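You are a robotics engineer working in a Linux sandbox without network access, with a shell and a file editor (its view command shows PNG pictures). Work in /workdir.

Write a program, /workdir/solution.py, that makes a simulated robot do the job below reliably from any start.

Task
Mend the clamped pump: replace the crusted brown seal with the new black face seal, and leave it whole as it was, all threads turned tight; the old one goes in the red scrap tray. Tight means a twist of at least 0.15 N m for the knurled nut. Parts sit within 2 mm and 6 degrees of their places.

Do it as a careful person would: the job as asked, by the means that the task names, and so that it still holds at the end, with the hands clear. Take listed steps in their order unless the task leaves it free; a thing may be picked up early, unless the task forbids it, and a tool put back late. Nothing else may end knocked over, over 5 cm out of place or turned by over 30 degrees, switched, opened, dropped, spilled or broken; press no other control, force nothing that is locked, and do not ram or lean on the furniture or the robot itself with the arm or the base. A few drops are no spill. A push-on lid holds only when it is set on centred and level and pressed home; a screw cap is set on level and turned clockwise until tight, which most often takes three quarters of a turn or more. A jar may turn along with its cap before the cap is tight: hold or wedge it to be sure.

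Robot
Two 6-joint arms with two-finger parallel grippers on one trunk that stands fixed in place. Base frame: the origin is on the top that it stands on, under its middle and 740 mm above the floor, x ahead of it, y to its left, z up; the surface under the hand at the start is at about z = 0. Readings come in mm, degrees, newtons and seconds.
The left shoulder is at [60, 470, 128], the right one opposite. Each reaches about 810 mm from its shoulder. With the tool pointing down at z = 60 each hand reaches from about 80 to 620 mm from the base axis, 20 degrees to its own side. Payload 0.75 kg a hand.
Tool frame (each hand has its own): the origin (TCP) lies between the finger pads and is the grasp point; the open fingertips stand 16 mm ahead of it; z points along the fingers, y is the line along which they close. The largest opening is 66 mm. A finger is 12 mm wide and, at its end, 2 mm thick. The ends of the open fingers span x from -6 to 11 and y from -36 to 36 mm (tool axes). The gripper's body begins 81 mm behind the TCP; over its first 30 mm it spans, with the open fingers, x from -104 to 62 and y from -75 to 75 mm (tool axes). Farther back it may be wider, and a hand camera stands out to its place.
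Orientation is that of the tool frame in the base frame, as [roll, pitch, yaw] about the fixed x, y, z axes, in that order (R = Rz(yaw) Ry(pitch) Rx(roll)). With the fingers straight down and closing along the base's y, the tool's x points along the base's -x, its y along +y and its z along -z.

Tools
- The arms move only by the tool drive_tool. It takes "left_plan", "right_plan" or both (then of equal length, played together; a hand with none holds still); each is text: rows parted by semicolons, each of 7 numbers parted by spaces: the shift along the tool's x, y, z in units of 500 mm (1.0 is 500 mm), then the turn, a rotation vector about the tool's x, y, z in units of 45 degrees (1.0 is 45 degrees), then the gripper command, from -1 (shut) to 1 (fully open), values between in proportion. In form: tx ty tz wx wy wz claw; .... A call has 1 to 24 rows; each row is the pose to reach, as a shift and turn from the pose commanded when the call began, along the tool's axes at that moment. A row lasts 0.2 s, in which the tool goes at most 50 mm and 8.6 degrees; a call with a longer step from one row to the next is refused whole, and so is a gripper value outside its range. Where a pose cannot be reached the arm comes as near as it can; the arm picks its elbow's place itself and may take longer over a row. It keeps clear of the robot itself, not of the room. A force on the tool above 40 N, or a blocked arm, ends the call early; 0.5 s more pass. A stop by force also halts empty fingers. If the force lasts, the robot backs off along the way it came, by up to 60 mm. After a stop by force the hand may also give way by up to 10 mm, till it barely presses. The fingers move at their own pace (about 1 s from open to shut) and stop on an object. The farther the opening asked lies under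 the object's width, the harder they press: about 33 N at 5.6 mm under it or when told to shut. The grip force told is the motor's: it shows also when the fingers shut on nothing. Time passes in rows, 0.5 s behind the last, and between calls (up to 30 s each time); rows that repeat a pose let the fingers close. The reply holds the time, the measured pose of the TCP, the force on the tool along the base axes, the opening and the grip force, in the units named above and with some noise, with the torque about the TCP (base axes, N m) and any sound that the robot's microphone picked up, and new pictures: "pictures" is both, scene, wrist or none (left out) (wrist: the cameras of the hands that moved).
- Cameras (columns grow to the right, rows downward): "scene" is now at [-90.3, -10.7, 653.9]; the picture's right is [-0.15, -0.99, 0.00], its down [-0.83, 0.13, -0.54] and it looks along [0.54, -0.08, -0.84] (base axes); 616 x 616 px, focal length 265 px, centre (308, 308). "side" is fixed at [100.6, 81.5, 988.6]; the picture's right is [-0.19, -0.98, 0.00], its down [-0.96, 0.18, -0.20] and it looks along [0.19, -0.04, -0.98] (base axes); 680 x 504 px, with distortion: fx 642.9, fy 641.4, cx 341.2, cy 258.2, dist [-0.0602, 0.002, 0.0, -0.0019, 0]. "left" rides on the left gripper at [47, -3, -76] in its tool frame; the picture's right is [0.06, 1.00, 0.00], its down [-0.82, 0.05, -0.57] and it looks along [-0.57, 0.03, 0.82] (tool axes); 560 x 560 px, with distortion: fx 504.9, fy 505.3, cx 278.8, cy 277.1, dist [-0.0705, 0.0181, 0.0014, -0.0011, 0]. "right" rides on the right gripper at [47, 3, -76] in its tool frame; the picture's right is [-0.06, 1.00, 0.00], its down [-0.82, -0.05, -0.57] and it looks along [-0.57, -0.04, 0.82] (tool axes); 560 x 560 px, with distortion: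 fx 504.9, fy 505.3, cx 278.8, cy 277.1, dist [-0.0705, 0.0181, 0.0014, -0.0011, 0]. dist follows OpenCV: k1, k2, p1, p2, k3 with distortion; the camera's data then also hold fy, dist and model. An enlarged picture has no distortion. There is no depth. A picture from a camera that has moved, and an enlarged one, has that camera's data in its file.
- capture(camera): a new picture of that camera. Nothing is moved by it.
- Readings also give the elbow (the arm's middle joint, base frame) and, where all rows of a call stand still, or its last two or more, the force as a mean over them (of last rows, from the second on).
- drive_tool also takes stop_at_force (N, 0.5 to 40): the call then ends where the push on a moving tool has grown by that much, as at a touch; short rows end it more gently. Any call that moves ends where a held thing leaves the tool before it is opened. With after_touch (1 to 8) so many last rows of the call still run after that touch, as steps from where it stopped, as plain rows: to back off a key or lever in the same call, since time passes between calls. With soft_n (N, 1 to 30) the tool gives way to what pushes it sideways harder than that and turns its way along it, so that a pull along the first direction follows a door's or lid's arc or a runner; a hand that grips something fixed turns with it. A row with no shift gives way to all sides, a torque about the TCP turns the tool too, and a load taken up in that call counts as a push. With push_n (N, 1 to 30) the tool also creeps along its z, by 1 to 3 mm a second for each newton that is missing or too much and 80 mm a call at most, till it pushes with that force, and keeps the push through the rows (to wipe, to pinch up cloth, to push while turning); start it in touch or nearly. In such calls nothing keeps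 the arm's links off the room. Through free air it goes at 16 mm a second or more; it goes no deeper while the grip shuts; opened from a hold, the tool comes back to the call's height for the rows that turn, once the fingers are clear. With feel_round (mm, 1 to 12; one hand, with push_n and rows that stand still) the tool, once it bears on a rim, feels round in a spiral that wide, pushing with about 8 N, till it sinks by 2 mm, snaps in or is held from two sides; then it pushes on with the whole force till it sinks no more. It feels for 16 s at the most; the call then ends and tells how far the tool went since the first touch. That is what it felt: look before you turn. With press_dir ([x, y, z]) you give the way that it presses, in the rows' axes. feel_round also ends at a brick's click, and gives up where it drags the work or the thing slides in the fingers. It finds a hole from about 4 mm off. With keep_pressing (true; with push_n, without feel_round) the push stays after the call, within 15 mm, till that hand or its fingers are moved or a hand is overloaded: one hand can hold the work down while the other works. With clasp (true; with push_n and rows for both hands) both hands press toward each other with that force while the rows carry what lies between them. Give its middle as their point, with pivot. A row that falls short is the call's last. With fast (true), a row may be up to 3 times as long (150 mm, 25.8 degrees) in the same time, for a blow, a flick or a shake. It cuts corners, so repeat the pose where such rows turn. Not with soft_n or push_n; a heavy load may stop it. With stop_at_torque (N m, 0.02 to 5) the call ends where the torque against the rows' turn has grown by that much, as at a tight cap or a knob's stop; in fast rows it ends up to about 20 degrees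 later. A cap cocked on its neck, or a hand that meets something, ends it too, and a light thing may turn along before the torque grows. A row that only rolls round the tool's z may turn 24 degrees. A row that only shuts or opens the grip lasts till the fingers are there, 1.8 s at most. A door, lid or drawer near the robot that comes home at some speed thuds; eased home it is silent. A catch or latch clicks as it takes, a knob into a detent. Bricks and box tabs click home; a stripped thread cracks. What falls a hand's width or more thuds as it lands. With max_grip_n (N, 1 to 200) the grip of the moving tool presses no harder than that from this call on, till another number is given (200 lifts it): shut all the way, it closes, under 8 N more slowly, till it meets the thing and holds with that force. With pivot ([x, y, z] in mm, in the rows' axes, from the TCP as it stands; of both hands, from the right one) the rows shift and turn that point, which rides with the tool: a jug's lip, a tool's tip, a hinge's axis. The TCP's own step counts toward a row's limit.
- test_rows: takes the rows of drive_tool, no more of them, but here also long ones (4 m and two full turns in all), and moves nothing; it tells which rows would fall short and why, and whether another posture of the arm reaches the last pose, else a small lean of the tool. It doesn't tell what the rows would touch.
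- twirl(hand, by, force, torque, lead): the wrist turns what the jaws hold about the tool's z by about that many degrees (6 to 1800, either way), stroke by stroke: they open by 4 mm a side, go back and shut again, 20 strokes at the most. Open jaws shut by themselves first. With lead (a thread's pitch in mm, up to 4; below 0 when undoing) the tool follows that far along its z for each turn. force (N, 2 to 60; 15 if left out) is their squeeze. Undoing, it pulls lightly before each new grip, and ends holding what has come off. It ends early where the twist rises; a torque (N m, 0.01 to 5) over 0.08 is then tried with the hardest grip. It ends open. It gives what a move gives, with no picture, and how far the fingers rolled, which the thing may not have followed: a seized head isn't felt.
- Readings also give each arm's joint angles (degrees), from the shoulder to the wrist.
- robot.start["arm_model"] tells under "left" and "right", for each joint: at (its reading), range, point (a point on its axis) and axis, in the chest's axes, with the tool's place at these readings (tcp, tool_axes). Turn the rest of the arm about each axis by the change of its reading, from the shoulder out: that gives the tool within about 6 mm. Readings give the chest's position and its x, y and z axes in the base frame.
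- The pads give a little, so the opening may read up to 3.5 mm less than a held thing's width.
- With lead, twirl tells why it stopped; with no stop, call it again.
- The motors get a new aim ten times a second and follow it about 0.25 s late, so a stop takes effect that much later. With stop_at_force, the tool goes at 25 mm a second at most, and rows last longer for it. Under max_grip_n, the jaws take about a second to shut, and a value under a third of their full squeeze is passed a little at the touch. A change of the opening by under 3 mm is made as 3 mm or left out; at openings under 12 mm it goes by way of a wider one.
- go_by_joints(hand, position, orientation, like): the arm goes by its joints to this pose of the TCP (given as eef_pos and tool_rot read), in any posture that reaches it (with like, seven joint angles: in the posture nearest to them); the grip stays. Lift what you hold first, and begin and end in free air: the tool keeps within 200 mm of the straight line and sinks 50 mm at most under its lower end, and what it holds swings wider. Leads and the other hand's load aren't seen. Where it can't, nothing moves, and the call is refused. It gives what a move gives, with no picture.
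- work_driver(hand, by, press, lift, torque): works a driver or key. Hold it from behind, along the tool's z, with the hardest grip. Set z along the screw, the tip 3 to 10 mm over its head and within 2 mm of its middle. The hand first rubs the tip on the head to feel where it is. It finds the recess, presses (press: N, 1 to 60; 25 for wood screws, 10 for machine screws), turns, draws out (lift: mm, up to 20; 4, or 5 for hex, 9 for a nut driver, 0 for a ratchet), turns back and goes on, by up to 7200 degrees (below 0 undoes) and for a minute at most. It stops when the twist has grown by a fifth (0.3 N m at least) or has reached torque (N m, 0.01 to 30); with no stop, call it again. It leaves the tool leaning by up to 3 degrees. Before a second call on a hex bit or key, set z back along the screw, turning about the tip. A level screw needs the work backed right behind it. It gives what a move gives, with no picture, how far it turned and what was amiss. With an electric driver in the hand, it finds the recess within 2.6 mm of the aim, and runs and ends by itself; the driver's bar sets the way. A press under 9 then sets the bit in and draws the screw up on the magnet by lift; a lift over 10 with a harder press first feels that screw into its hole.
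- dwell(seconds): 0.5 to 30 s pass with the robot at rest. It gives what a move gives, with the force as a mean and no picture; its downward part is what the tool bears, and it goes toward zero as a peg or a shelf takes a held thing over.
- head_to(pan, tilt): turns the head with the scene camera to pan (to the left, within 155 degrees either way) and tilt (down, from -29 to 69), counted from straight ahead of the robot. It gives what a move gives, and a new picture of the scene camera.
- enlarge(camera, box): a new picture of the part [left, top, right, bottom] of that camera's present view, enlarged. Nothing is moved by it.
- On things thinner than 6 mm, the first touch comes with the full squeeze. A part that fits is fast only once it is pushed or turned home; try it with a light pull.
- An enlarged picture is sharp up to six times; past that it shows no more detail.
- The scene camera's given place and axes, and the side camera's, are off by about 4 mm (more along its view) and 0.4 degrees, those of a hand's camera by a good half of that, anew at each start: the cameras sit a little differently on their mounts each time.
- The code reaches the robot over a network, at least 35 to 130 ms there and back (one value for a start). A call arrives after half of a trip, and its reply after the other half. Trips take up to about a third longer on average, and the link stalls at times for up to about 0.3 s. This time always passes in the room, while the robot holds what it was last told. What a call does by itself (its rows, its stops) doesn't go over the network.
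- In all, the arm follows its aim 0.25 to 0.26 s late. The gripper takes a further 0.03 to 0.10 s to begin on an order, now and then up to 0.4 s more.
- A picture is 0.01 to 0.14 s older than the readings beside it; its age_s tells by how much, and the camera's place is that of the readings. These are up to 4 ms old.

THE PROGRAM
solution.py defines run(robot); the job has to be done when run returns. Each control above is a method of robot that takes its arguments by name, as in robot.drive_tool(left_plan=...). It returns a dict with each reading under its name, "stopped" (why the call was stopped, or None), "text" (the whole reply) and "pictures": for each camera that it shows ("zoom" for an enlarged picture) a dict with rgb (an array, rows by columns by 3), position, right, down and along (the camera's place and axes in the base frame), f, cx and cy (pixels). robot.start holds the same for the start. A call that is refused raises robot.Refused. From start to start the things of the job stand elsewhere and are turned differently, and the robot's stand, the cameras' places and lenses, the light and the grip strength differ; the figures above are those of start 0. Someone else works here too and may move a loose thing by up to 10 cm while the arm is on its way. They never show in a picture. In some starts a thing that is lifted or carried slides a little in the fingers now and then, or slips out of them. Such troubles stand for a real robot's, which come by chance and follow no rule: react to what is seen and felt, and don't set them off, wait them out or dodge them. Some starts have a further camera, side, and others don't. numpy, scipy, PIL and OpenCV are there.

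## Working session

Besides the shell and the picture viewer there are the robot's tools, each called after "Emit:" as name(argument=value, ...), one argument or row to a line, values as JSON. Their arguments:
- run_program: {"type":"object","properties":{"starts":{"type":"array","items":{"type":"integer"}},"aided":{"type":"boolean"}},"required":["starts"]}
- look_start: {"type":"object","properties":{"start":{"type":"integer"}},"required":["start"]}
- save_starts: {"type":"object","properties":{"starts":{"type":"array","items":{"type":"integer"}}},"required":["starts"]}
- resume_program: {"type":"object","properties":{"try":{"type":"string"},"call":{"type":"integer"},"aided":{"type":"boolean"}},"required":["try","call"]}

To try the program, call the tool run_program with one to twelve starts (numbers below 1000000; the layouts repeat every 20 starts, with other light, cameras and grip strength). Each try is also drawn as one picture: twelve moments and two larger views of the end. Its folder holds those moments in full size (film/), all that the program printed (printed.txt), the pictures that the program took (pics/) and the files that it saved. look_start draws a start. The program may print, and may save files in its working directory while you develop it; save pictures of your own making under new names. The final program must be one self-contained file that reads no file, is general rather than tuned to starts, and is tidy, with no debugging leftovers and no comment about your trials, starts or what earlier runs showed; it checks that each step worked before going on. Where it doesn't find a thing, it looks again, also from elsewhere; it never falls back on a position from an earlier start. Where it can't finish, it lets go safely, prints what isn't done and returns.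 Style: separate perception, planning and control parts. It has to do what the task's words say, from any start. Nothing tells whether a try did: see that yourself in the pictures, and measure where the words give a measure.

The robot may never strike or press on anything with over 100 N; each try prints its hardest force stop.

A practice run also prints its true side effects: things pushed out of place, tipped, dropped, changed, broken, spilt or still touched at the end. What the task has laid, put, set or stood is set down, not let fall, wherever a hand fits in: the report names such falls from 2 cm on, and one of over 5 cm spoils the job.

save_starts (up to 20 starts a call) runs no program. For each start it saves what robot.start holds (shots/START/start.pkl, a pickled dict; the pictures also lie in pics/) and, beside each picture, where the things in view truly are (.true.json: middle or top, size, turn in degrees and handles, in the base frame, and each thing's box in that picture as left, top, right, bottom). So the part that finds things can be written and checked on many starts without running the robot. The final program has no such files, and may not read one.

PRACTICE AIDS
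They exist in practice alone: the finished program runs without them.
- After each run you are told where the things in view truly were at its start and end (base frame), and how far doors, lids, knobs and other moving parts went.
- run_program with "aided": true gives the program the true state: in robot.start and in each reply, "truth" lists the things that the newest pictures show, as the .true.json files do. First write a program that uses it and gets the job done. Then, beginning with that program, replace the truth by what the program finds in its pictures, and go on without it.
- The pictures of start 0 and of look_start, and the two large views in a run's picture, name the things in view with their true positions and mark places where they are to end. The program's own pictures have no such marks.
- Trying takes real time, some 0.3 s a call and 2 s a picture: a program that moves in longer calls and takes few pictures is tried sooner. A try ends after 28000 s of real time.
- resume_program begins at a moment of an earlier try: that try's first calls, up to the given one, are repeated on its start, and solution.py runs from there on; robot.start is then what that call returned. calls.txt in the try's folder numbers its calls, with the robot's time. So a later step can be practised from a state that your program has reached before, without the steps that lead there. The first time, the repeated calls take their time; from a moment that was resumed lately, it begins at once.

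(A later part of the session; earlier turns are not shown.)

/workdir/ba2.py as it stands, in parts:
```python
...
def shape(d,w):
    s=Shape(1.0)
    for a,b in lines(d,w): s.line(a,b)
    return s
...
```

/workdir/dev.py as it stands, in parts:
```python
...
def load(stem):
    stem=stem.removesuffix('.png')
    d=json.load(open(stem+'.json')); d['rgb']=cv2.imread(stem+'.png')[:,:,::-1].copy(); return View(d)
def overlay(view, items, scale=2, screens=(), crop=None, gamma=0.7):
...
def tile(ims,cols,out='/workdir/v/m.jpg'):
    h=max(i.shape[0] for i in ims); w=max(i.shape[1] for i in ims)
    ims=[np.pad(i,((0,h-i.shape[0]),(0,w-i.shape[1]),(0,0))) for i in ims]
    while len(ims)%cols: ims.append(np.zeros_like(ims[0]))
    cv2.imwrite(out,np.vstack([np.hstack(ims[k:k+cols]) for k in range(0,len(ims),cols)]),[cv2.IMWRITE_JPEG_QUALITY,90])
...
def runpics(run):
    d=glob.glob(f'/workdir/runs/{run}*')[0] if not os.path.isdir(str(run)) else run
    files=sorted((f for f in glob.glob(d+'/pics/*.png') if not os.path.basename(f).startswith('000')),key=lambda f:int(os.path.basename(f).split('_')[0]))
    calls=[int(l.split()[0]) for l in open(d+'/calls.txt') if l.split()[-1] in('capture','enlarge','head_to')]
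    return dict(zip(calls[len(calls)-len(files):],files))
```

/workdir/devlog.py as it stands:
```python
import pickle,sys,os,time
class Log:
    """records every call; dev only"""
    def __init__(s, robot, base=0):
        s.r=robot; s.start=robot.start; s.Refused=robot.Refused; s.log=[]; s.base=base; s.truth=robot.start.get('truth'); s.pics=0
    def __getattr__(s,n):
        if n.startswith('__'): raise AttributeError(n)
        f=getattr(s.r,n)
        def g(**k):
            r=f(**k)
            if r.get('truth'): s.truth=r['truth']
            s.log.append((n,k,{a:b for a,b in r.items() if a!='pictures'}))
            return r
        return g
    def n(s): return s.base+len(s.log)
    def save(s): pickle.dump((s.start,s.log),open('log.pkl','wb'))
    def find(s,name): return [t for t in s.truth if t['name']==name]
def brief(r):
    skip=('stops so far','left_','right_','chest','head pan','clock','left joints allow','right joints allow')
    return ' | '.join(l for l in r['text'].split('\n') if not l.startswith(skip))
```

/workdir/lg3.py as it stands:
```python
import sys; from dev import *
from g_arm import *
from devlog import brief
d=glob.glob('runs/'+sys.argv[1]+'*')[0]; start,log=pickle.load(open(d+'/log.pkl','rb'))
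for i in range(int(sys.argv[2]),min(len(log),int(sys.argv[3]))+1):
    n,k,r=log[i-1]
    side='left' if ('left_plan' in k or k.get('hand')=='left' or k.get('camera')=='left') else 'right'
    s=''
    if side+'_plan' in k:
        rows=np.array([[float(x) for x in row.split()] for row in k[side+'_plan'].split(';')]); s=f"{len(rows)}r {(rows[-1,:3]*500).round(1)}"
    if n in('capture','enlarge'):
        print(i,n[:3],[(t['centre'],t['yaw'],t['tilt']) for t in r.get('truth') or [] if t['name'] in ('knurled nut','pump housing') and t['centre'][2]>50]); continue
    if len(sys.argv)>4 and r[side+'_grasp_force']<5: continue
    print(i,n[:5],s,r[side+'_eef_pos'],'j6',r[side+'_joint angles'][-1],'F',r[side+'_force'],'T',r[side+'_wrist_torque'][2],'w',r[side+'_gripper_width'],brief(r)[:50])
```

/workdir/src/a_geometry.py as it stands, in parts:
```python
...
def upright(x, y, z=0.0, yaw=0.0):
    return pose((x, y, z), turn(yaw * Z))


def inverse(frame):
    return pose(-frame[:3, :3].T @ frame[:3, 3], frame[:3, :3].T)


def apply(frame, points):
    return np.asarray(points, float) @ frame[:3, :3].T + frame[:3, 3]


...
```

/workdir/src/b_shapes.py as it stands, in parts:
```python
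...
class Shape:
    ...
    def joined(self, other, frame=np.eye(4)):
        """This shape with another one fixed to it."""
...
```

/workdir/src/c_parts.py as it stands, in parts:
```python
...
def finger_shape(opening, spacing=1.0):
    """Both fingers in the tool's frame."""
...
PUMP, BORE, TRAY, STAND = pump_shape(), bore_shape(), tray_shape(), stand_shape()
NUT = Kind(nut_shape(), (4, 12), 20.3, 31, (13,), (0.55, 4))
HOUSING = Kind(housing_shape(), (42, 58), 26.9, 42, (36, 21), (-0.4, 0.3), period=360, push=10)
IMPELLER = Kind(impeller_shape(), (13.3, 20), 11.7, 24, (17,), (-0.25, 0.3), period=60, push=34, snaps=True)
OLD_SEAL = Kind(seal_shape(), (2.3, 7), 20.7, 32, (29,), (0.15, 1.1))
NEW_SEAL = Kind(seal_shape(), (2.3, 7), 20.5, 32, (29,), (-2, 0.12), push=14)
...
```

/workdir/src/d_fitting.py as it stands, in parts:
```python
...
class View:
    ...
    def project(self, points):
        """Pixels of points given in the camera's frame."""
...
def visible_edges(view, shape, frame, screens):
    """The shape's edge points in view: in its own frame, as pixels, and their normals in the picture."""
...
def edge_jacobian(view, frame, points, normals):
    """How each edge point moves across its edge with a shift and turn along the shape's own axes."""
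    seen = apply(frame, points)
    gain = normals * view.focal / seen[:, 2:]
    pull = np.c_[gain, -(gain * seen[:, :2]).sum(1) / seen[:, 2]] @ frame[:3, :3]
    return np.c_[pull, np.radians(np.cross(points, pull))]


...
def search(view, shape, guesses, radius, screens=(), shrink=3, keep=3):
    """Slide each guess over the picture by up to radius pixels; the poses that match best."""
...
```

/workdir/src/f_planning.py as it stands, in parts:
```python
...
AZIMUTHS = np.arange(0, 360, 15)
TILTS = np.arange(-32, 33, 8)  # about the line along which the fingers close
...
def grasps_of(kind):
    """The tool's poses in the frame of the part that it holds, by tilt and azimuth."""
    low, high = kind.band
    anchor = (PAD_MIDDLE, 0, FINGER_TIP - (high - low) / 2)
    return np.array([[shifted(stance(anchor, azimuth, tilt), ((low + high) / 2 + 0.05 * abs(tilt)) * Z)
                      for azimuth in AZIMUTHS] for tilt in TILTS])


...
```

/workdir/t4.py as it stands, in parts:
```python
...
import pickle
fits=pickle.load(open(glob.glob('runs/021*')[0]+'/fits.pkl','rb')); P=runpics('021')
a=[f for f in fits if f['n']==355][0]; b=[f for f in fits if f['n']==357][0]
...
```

```bash
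cd /workdir; grep -A900 "STEP put_on \['left nut" runs/022_start44/notes.txt | grep -E 'gauge|twist|STEP|torque|grip' | cut -c1-70 | awk '{printf "%s; ", $0} /STEP/{print ""}' | tr -s ' '; python3 lg3.py 022_start44 760 844 g | cut -c1-170
```

```text
524 851 STEP put_on ['left nut']; 
533 865 grip 19.4 32.7 -30; 572 920 gauge 3.91; 579 930 grip 20.9 17.3 -154; 585 940 gauge 4.41; 592 951 grip 21.2 18.1 -154; 598 961 gauge 3.32; 604 970 grip 20.9 17.8 -154; 610 981 gauge 2.32; 615 988 grip 20.3 18.1 -155; 621 999 gauge 1.61; 629 1010 grip 19.7 18.5 -154; 636 1024 gauge 1.19; 641 1031 grip 20.3 19.3 -155; 648 1046 gauge 0.19; 650 1049 grip 20.3 17.6 -155; 657 1063 gauge -0.76; 659 1066 grip 20.3 17.4 -154; 661 1072 TEXT drive_tool stopped in row 13 (right hand): the torque; 666 1076 gauge -0.75; 667 1078 STEP put_on ['right nut']; 
679 1101 grip 19.4 33.2 23; 705 1134 gauge 2.98; 710 1141 grip 21.2 17.2 -154; 716 1151 gauge 2.65; 718 1154 grip 20.9 18.2 -155; 724 1165 gauge 1.83; 729 1172 grip 19.7 17.4 -154; 735 1183 gauge 0.9; 739 1189 grip 20.0 18.4 -155; 746 1203 gauge 0.34; 749 1207 grip 20.0 19.4 -155; 756 1222 gauge -0.37; 758 1224 grip 20.3 17.1 -155; 765 1242 gauge -0.53; 768 1246 grip 20.9 18.0 -155; 770 1253 TEXT drive_tool stopped in row 14 (right hand): the torque; 775 1258 gauge -0.59; 776 1260 STEP tighten ['right nut', 0.2]; 
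781 1269 gauge -0.76; 787 1278 grip 20.9 33.6 -59; 788 1279 twist 0.16 -52 20.9; 789 1280 twist 0.18 -43 20.9; 790 1281 twist 0.17 -36 20.9; 791 1282 twist 0.12 -27 20.9; 792 1284 twist 0.17 -19 20.9; 793 1285 twist 0.15 -12 20.9; 794 1286 twist 0.19 -4 20.9; 795 1287 twist 0.13 4 20.6; 796 1288 twist 0.04 13 19.7; 797 1289 twist 0.19 20 19.4; 798 1290 twist 0.18 28 19.4; 799 1292 twist 0.19 37 19.4; 800 1293 twist 0.23 44 19.4; 803 1296 STEP tighten ['left nut', 0.28]; 
807 1302 gauge -1.58; 813 1311 grip 20.9 33.1 -60; 814 1312 twist 0.14 -53 20.6; 815 1313 twist 0.02 -44 19.7; 816 1315 twist 0.32 -37 19.4; 819 1318 STEP tighten ['right nut', 0.28]; 
823 1324 gauge -0.75; 830 1334 grip 20.6 32.5 -60; 831 1335 twist -0.01 -52 19.7; 832 1336 twist 0.17 -45 19.4; 833 1338 twist 0.17 -37 19.4; 834 1339 twist 0.23 -29 19.4; 835 1340 twist 0.25 -21 19.4; 836 1341 twist 0.22 -13 19.4; 837 1342 twist 0.26 -5 19.4; 838 1343 twist 0.31 3 19.4; 841 1347 STEP check []; 
760 drive 24r [0. 0. 0.] [286.8, -103.5, 132.6] j6 84.4 F [-1.0, -0.1, 5.4] T 0.14 w 20.0 
761 drive 7r [0. 0. 0.] [287.8, -102.6, 132.0] j6 154.1 F [1.0, 2.1, 8.1] T 0.14 w 20.0 
762 drive 2r [  1.9  -0.6 -10.6] [287.8, -102.6, 132.0] j6 154.2 F [3.1, 6.4, 3.0] T 0.03 w 20.0 
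765 cap [([271.0, -50.0, 105.0], -90.0, 1), ([285.0, -4.0, 118.0], 88.0, 0), ([285.0, -96.0, 119.0], 121.0, 0)]
768 drive 2r [0. 0. 0.] [288.4, -103.3, 132.4] j6 -154.9 F [3.6, 5.5, -0.8] T 0.02 w 20.9 
769 drive 4r [-0.9  1.4 12. ] [288.5, -103.3, 132.4] j6 -154.9 F [2.4, 4.5, 11.2] T 0.01 w 20.9 
770 drive 24r [0. 0. 0.] [288.1, -104.3, 131.9] j6 -25.6 F [-1.1, -1.3, 0.2] T -0.07 w 20.9 stopped in row 14 (right hand): the torque grew by
771 go_by  [288.1, -104.4, 131.9] j6 -26.1 F [2.3, 3.1, 0.3] T 0.11 w 20.6 
772 drive 1r [ 0.1 -0.   0. ] [288.2, -104.4, 131.9] j6 -26.0 F [3.6, 4.6, 1.9] T 0.0 w 20.6 
775 cap [([271.0, -50.0, 105.0], -90.0, 0), ([285.0, -4.0, 118.0], 88.0, 0), ([285.0, -96.0, 119.0], -9.0, 0)]
779 cap [([271.0, -50.0, 105.0], -90.0, 0), ([285.0, -4.0, 118.0], 88.0, 0), ([285.0, -96.0, 119.0], -9.0, 0)]
781 cap [([271.0, -50.0, 105.0], -90.0, 0), ([285.0, -4.0, 118.0], 88.0, 0), ([285.0, -96.0, 119.0], -9.0, 0)]
787 drive 2r [0. 0. 0.] [288.0, -103.7, 133.3] j6 -59.0 F [-0.5, -2.0, 0.9] T 0.02 w 20.9 
788 drive 3r [0. 0. 0.] [288.0, -103.7, 133.3] j6 -51.7 F [0.3, -1.4, 0.3] T 0.15 w 20.9 
789 drive 3r [0. 0. 0.] [288.0, -103.7, 133.3] j6 -43.4 F [1.4, -1.8, 0.0] T 0.17 w 20.9 
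790 drive 3r [0. 0. 0.] [288.0, -103.7, 133.3] j6 -35.5 F [0.6, -2.1, -0.8] T 0.16 w 20.9 
791 drive 3r [0. 0. 0.] [288.0, -103.7, 133.3] j6 -27.5 F [1.5, -0.9, 0.2] T 0.11 w 20.9 
792 drive 3r [0. 0. 0.] [288.0, -103.8, 133.3] j6 -19.4 F [4.3, 5.8, -0.1] T 0.16 w 20.9 
793 drive 3r [0. 0. 0.] [288.0, -103.8, 133.2] j6 -11.7 F [3.8, 3.3, 0.1] T 0.14 w 20.9 
794 drive 3r [0. 0. 0.] [288.0, -103.8, 133.2] j6 -3.6 F [2.5, 1.6, 0.6] T 0.18 w 20.9 
795 drive 3r [0. 0. 0.] [287.6, -104.4, 133.3] j6 4.4 F [-1.0, -3.7, 0.1] T 0.14 w 20.6 
796 drive 3r [0. 0. 0.] [287.4, -104.3, 133.1] j6 13.2 F [4.5, 6.7, 4.1] T 0.04 w 19.7 
797 drive 3r [0. 0. 0.] [287.7, -104.1, 133.0] j6 20.1 F [5.9, 7.0, 2.4] T 0.2 w 19.4 
798 drive 3r [0. 0. 0.] [287.6, -104.0, 133.1] j6 28.2 F [0.9, -1.7, 0.5] T 0.17 w 19.4 
799 drive 3r [0. 0. 0.] [287.6, -104.0, 133.0] j6 36.5 F [0.8, 0.5, 0.4] T 0.18 w 19.4 
800 drive 3r [0. 0. 0.] [287.5, -104.0, 133.0] j6 44.3 F [-0.3, -1.1, -0.1] T 0.23 w 19.4 
801 drive 1r [ 0.1 -0.7 -0.1] [287.5, -104.0, 133.0] j6 44.4 F [5.4, 6.2, 2.8] T 0.02 w 19.4 
805 cap [([271.0, -50.0, 105.0], -90.0, 0), ([285.0, -4.0, 118.0], 88.0, 0), ([285.0, -96.0, 119.0], -90.0, 0)]
807 cap [([271.0, -50.0, 105.0], -90.0, 0), ([285.0, -4.0, 118.0], 88.0, 0), ([285.0, -96.0, 119.0], -90.0, 0)]
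813 drive 2r [0. 0. 0.] [288.7, -12.0, 132.4] j6 -59.6 F [-0.7, -3.3, 0.2] T -0.02 w 20.9 
814 drive 3r [0. 0. 0.] [288.7, -12.0, 132.4] j6 -52.5 F [4.4, 6.3, 2.0] T 0.14 w 20.6 
815 drive 3r [0. 0. 0.] [288.8, -12.2, 132.5] j6 -43.7 F [-2.7, -8.0, -0.1] T 0.02 w 19.7 
816 drive 3r [0. 0. 0.] [288.9, -12.3, 132.6] j6 -37.0 F [-0.8, -2.6, 0.4] T 0.32 w 19.4 
817 drive 1r [ 0.6 -0.2 -0.3] [288.9, -12.3, 132.6] j6 -36.9 F [-3.5, -6.2, -2.7] T -0.03 w 19.4 
821 cap [([271.0, -50.0, 105.0], -90.0, 0), ([285.0, -4.0, 118.0], 88.0, 0), ([285.0, -96.0, 119.0], -90.0, 0)]
823 cap [([271.0, -50.0, 105.0], -90.0, 0), ([285.0, -4.0, 118.0], 88.0, 0), ([285.0, -96.0, 119.0], -90.0, 0)]
830 drive 2r [0. 0. 0.] [287.6, -103.3, 132.8] j6 -59.8 F [-0.4, 0.6, 0.5] T -0.01 w 20.6 
831 drive 3r [0. 0. 0.] [287.5, -103.5, 133.0] j6 -51.9 F [-3.0, -4.7, -0.6] T -0.01 w 19.7 
832 drive 3r [0. 0. 0.] [287.7, -103.8, 133.1] j6 -44.7 F [-1.6, -3.8, 0.1] T 0.16 w 19.4 
833 drive 3r [0. 0. 0.] [287.8, -103.8, 133.1] j6 -36.7 F [-3.5, -4.3, -0.5] T 0.17 w 19.4 
834 drive 3r [0. 0. 0.] [287.8, -103.8, 133.1] j6 -28.6 F [-1.7, -3.2, 0.7] T 0.23 w 19.4 
835 drive 3r [0. 0. 0.] [287.8, -103.8, 133.1] j6 -20.8 F [-4.1, -7.4, -1.8] T 0.24 w 19.4 
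836 drive 3r [0. 0. 0.] [287.8, -103.9, 133.0] j6 -13.0 F [2.0, 4.1, 1.7] T 0.22 w 19.4 
837 drive 3r [0. 0. 0.] [287.8, -103.8, 133.1] j6 -4.9 F [-3.6, -7.2, -2.8] T 0.25 w 19.4 
838 drive 3r [0. 0. 0.] [287.9, -103.9, 133.0] j6 2.8 F [1.9, 4.5, 1.5] T 0.31 w 19.4 
839 drive 1r [ 0.2 -0.9 -0.4] [287.9, -103.9, 133.0] j6 3.0 F [1.1, 1.6, 0.0] T 0.02 w 19.4 
843 enl [([271.0, -50.0, 105.0], -90.0, 0), ([285.0, -4.0, 118.0], 88.0, 0), ([285.0, -96.0, 119.0], -138.0, 0)]
844 enl [([271.0, -50.0, 105.0], -90.0, 0), ([285.0, -4.0, 118.0], 88.0, 0), ([285.0, -96.0, 119.0], -138.0, 0)]
```

```bash
cd /workdir; cat > slides.py <<'E'
import sys,glob,re,numpy as np
for d in sorted(sum([glob.glob('runs/'+a+'*') for a in sys.argv[1:]],[])):
    last=None;carries=0;out=[]
    for l in open(d+'/notes.txt'):
        w=l.split()
        if 'grip' in w[:3]: last=None
        if w[2]=='held':
            v=np.array(re.search(r'\[(.*?)\]',l).group(1).split(),float); t=float(w[w.index('tilt')+1])
            if last is None: carries+=1
            if last is not None and np.linalg.norm(v-last)>1.5 or t>4: out.append(f"{w[0]} {' '.join(w[3:5])[:10]} {(v-last).round(1) if last is not None else ''} tilt {t}")
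            last=v
        if 'left the tool' in l and 'TEXT' in l: out.append(w[0]+' LEFT'+(' thud' if 'thud' in l else ''))
        if 'not where' in l or 'show well' in l: out.append(w[0]+' '+' '.join(w[3:]))
    print(d[5:],carries,' | '.join(out))
E
python3 slides.py 021 022; grep -h 'press' runs/022*/notes.txt | cut -c1-90 | awk '{print $1,$4,$NF}' | tr '\n' ';' | cut -c1-1500; grep -h -B1 'snap' runs/022*/notes.txt | cut -c1-100
```

```text
336 6 10.1];337 10 14.1];338 14 19.3];380 6 15.1];381 10 13.6];382 14 20.4];332 6 11.7];333 10 17.8];334 14 20.1];362 6 13.2];363 10 14.3];364 14 16.7];290 6 16.5];291 10 21.1];292 14 23.5];343 6 17.1];344 10 14.5];345 14 21.6];346 18 27.1];347 22 25.6];348 26 36.2];386 6 14.1];387 10 19.1];422 6 11.8];423 10 20.7];267 6 2.3];268 10 8.2];269 14 16.2];295 6 12.9];296 10 15.5];297 14 23.3];342 6 1.1];343 10 10.2];344 14 15.4];387 6 13.7];388 10 12.7];519 6 8.4];520 10 18.7];318 6 12.8];319 10 18.8];320 14 20.5];360 6 14.7];361 10 11.9];362 14 20.6];363 18 19.8];364 22 27.0];365 26 28.9];366 30 25.5];367 34 36.3];313 6 11.1];314 10 18.4];315 14 17.5];361 6 14.2];362 10 18.3];363 14 20.4];
381 620   press 10 [333.55   4.85 118.13] 11.5 [0.4, 1.2, 13.6]
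382 621    TEXT drive_tool heard: snap
--
363 611   press 10 [336.75 -45.02 116.43] 5.9 [0.9, 1.3, 14.3]
364 612    TEXT drive_tool heard: snap
--
336 545       fix open 0.88 268 [-0.02 -0.1  -0.31 -0.04 -0.03  0.05]
342 557    TEXT drive_tool heard: snap
--
386 615   press 6 [281.74 100.05 116.12] 0.4 [2.7, -3.4, 14.1]
387 616    TEXT drive_tool heard: snap | stops so far: 1, the hardest at 40 N
--
296 482   press 10 [338.17 148.58 117.38] 0.7 [1.6, -2.5, 15.5]
297 482    TEXT drive_tool heard: snap
--
387 640   press 6 [286.08 -47.77 117.81] 5.7 [1.8, 4.1, 13.7]
388 641    TEXT drive_tool heard: snap
--
366 608   press 30 [184.63  -0.72 118.51] 5.9 [2.2, 10.8, 25.5]
367 610    TEXT drive_tool heard: snap | stops so far: 1, the hardest at 40 N
--
362 577   press 10 [233.65  50.82 117.04] 0.6 [3.8, -6.4, 18.3]
363 578    TEXT drive_tool heard: snapTraceback (most recent call last):
  File "/workdir/slides.py", line 8, in <module>
    v=np.array(re.search(r'\[(.*?)\]',l).group(1).split(),float); t=float(w[w.index('tilt')+1])
                                                                            ~~~~~~~^^^^^^^^
ValueError: 'tilt' is not in list
```

```bash
cd /workdir; cat > t5.py <<'E'
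from dev import *
from f_planning import *
fits=pickle.load(open(glob.glob('runs/021*')[0]+'/fits.pkl','rb')); P=runpics('021')
b=[f for f in fits if f['n']==357][0]; cam,w=b['cams']['left']
v=load(P[357]); shape=PUMP.joined(BORE)
for gate in (21,36):
  print('gate',gate)
  for ti,tilt in enumerate(TILTS):
    if abs(tilt)>24: continue
    row=[]
    for ai,az in enumerate(AZIMUTHS[:13]):
        g=grasps_of(HOUSING)[ti,ai]; h=upright(0,0,74+gate); eye=h@g@cam; back=inverse(eye)
        sc=[(finger_shape(26.3),inverse(cam)),(HOUSING.shape,back@h),(IMPELLER.shape,back@upright(0,0,86))]
        pts,px,n=visible_edges(v,shape,back,sc)
        J=edge_jacobian(v,back,pts,n); I=J.T@J+np.diag([1e-3,1e-3,1/0.5**2,1/.3**2,1/.3**2,1e-3])
        C=np.linalg.inv(I); A=np.array([[1,0,0,0,np.radians(122),-np.radians(46)],[0,1,0,-np.radians(122),0,0],[1,0,0,0,np.radians(122),np.radians(46)]])
        row.append(f"{len(pts):3d}/{np.sqrt(np.diag(A@C@A.T).max()):.2f}")
    print(f'{tilt:3d}',' '.join(row))
E
python3 t5.py
```

```text
gate 21
-24  99/0.17  84/0.26  35/0.67   0/40.56   0/40.56  15/1.16  26/0.66  41/1.93  16/1.30  23/0.75  59/0.36  90/0.20  99/0.17
-16 131/0.10 130/0.14  56/0.52   2/31.63  22/0.73  22/0.54  35/0.65  60/0.39  64/0.33  42/0.89  96/0.24 126/0.14 119/0.12
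 -8 167/0.11 143/0.14  69/0.23  41/0.37  32/0.45  62/0.33  44/0.33  72/0.25  93/0.27  83/0.22 131/0.18 148/0.13 173/0.09
  0 183/0.14 169/0.11  81/0.23  69/0.34  82/0.21  77/0.29  83/0.27  82/0.19  91/0.33 116/0.19 154/0.13 199/0.14 200/0.13
  8 168/0.13 164/0.15 130/0.22 121/0.20 108/0.16  91/0.28  94/0.27 101/0.27 128/0.16 135/0.23 212/0.12 224/0.10 210/0.12
 16 160/0.17 138/0.21 134/0.35 117/0.39 121/0.16 112/0.18  95/0.23 120/0.19 131/0.18 157/0.15 154/0.17 181/0.12 199/0.12
 24 155/0.16 139/0.21 162/0.20 156/0.19 152/0.30 177/0.18 172/0.18 161/0.18 167/0.20 187/0.20 177/0.20 166/0.17 172/0.15
gate 36
-24  92/0.12  67/0.42  20/0.56   0/40.56   0/40.56  20/0.77  27/0.66  19/2.69   6/32.12  14/1.12  39/1.69  77/0.27  82/0.18
-16 150/0.09 125/0.15  49/0.56   0/40.56  12/0.58  19/0.65  30/0.68  60/0.40  43/0.45  36/0.87  82/0.26 130/0.11 137/0.10
 -8 193/0.09 158/0.13  60/0.25  24/0.48  28/0.48  46/0.43  38/0.43  56/0.43  88/0.29  69/0.25 143/0.14 187/0.11 185/0.09
  0 219/0.10 175/0.09  74/0.35  59/0.37  66/0.27  76/0.30  78/0.29  71/0.31  90/0.35 113/0.20 164/0.12 235/0.10 228/0.10
  8 201/0.12 177/0.14 114/0.27 112/0.23 101/0.18  91/0.29  92/0.28  99/0.29 122/0.20 145/0.23 226/0.13 260/0.09 247/0.09
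 16 161/0.19 139/0.23 127/0.31 107/0.37 103/0.23 105/0.20  95/0.26 114/0.26 120/0.21 143/0.18 152/0.20 190/0.13 207/0.14
 24 131/0.23 119/0.35 135/0.28 138/0.28 141/0.44 164/0.27 155/0.27 147/0.24 153/0.23 173/0.24 163/0.23 153/0.25 159/0.20
```

```bash
cd /workdir; python3 slides.py 022; grep -h 'regard' runs/022*/notes.txt | awk '{n[$4]++; s[$4]+=$5; if(!($4 in m)||$5<m[$4])m[$4]=$5} END{for(k in n)print k,n[k],s[k]/n[k],m[k]}'; sed -n '/^35[0-9] /,/^368/p' runs/022_start45/notes.txt | cut -c1-130
```

```text
022_start40 11 440 the housing is not where it was
022_start41 12 353 impeller [ [0.1 0.1 2.5] tilt 4.6
022_start42 10 213 impeller [ [ 1.1 -0.2 -1.7] tilt 0.2 | 543 LEFT
022_start43 12 206 impeller [ [ 1.  -0.2 -1.2] tilt 0.1 | 287 impeller [ [-1.   0.2  1.4] tilt 0.3 | 383 LEFT
022_start44 13 258 impeller [  tilt 7.4 | 261 impeller [ [-0.8  0.3 -3. ] tilt 7.8 | 302 the new seal is not where it was | 367 impeller [ [0.1 0.  1.7] tilt 3.2 | 681 right nut  tilt 4.1
022_start45 13 339 impeller [ [ 0.1 -0.1  3. ] tilt 5.6 | 346 impeller [ [-0.   0.1 -3. ] tilt 5.1 | 353 impeller [ [ 0.1 -0.2  3. ] tilt 5.0
022_start46 11 332 impeller [ [ 0.2  0.1 -2.1] tilt 3.0 | 338 impeller [ [-0.1  0.   2.4] tilt 3.6 | 345 impeller [ [ 0.1  0.  -2.4] tilt 3.4
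022_start47 5 
new 53 0.821132 0.73
nut 49 0.88 0.8
old 50 0.7328 0.62
impeller 113 0.791062 0.66
housing 104 0.846442 0.75
350 590    TEXT drive_tool stops so far: 1, the hardest at 40 N
351 591    TEXT drive_tool stops so far: 1, the hardest at 40 N
352 593    TEXT drive_tool stops so far: 1, the hardest at 40 N
353 593       regard impeller 0.79 138 [-0.   -0.1   0.15 -0.11 -0.18 -0.04]
353 593       regard impeller 0.8 137 [ 0.07 -0.11 -3.   -3.41  3.77 -0.36]
353 593       regard impeller 0.79 135 [-0.    0.01  0.03  0.08 -0.06  0.01]
353 593   held impeller [ 2.74 -0.09 32.23] tilt 5.0 w 11.5
353 593       fix open 0.86 281 [-0.11  0.23  0.22  0.01  0.02 -0.05]
354 594    TEXT drive_tool stops so far: 1, the hardest at 40 N
355 594       regard impeller 0.76 129 [-0.    0.02  0.01 -0.12 -0.07  0.09]
355 594       regard impeller 0.76 129 [ 0.01  0.01 -0.   -0.2  -0.12  0.09]
355 594       regard impeller 0.75 128 [ 0.   -0.   -0.    0.01  0.01 -0.03]
355 594   held impeller [ 2.73 -0.08 32.23] tilt 0.1 w 11.5
355 594       fix open 0.85 248 [ 0.18 -0.13 -0.11  0.01 -0.01 -0.01]
356 596    TEXT drive_tool stops so far: 1, the hardest at 40 N
357 598    TEXT drive_tool stops so far: 1, the hardest at 40 N
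358 600    TEXT drive_tool stops so far: 1, the hardest at 40 N
359 602    TEXT drive_tool stops so far: 1, the hardest at 40 N
359 602   lower 3.7 [ 0.72  0.43  3.66  0.03 -0.17  0.04] [0.7, -0.8, 2.1]
360 603    TEXT drive_tool stops so far: 1, the hardest at 40 N
360 603   press 6 [184.4   -0.86 121.7 ] 5.7 [1.4, 3.6, 14.7]
361 604    TEXT drive_tool stops so far: 1, the hardest at 40 N
361 604   press 10 [184.32  -0.85 121.61] 5.7 [0.2, -1.1, 11.9]
362 605    TEXT drive_tool stops so far: 1, the hardest at 40 N
362 605   press 14 [184.42  -0.85 121.51] 5.7 [1.6, 8.3, 20.6]
363 606    TEXT drive_tool stops so far: 1, the hardest at 40 N
363 606   press 18 [184.42  -0.84 121.22] 5.8 [2.0, 6.6, 19.8]
364 607    TEXT drive_tool stops so far: 1, the hardest at 40 N
364 607   press 22 [184.43  -0.84 120.81] 5.8 [2.9, 11.5, 27.0]
365 608    TEXT drive_tool stops so far: 1, the hardest at 40 N
365 608   press 26 [184.33  -0.83 120.32] 5.8 [3.4, 10.3, 28.9]
366 608    TEXT drive_tool stops so far: 1, the hardest at 40 N
366 608   press 30 [184.63  -0.72 118.51] 5.9 [2.2, 10.8, 25.5]
367 610    TEXT drive_tool heard: snap | stops so far: 1, the hardest at 40 N
367 610   press 34 [184.43  -0.88 116.22] 5.8 [2.2, 11.5, 36.3]
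368 612    TEXT drive_tool stops so far: 1, the hardest at 40 N
```

```bash
cd /workdir; cat >> dev.py <<'E'
def samples(runs,name,whos=('regard','locate','find_part')):
    """(view, fit record, screens) for fits of a part"""
    out=[]
    for d in sorted(sum([glob.glob('/workdir/runs/'+a+'*') for a in runs],[])):
        P=runpics(d); seen=set()
        for f in pickle.load(open(d+'/fits.pkl','rb')):
            if f['name']==name and f['who'] in whos and f['n'] not in seen and f['n'] in P:
                seen.add(f['n']); f['file']=P[f['n']]; f['side']=P[f['n']].split('_')[-1][:-4]; f['run']=d; out.append(f)
    return out
def opened(f):
    v=load(f['file']); v.eye=f['eye']
    if f['side']!='zoom':
        cam,w=f['cams'][f['side']]; v.screens=[(finger_shape(w),inverse(cam))]
    return v
def zoomed(v,shape,frame,size=420,dots=True):
    px=v.project(apply(frame,shape.skin)); c=(px.min(0)+px.max(0))/2; h=int(np.ptp(px,axis=0).max()*0.6); sc=max(1,round(size/(2*h)))
    x0,y0=np.clip((c-h).astype(int),0,np.maximum(v.size-2*h,0))
    im=overlay(v,[(shape,frame)] if dots else [],sc,v.screens,(x0,y0,x0+2*h,y0+2*h))
    return cv2.resize(im,(size,size),interpolation=cv2.INTER_AREA)
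E
cat > t6.py <<'E'
from dev import *
name,kind={'i':('impeller',IMPELLER),'o':('old',OLD_SEAL),'n':('new',NEW_SEAL),'u':('nut',NUT),'h':('housing',HOUSING)}[sys.argv[1]]
S=samples(['022'],name); print(len(S))
rng=np.random.default_rng(int(sys.argv[2])); ims=[]
for who in ('regard','locate'):
    L=[s for s in S if s['who']==who]
    for i in rng.choice(len(L),4,replace=False):
        v=opened(L[i]); ims.append(zoomed(v,kind.shape,L[i]['frame'],480))
tile(ims,4)
E
python3 t6.py i 0
```

```text
104
```

View /workdir/v/m.jpg

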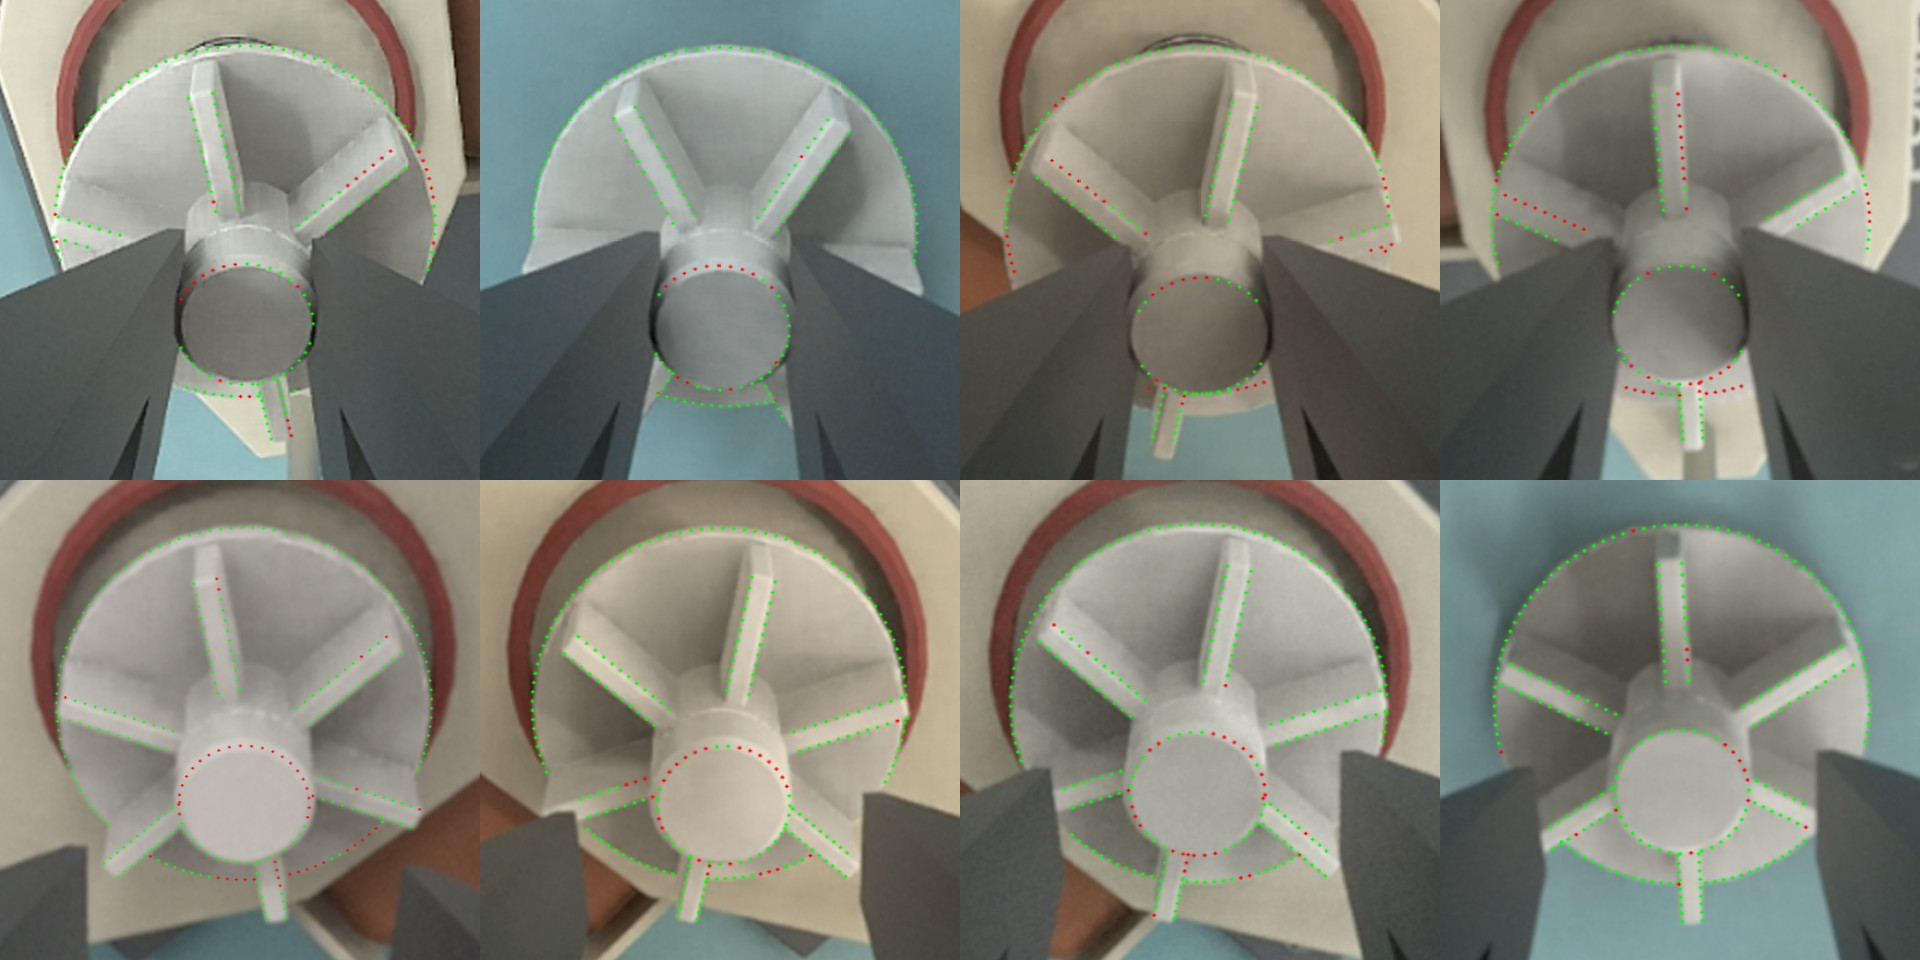

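```bash
cd /workdir; python3 t6.py o 0; cp v/m.jpg v/a.jpg; python3 t6.py n 0;  python3 -c "
import cv2,numpy as np
cv2.imwrite('v/m.jpg',cv2.resize(np.vstack([cv2.imread('v/a.jpg'),cv2.imread('v/m.jpg')]),None,fx=.8,fy=.8,interpolation=cv2.INTER_AREA))"
```

```text
44
66
```

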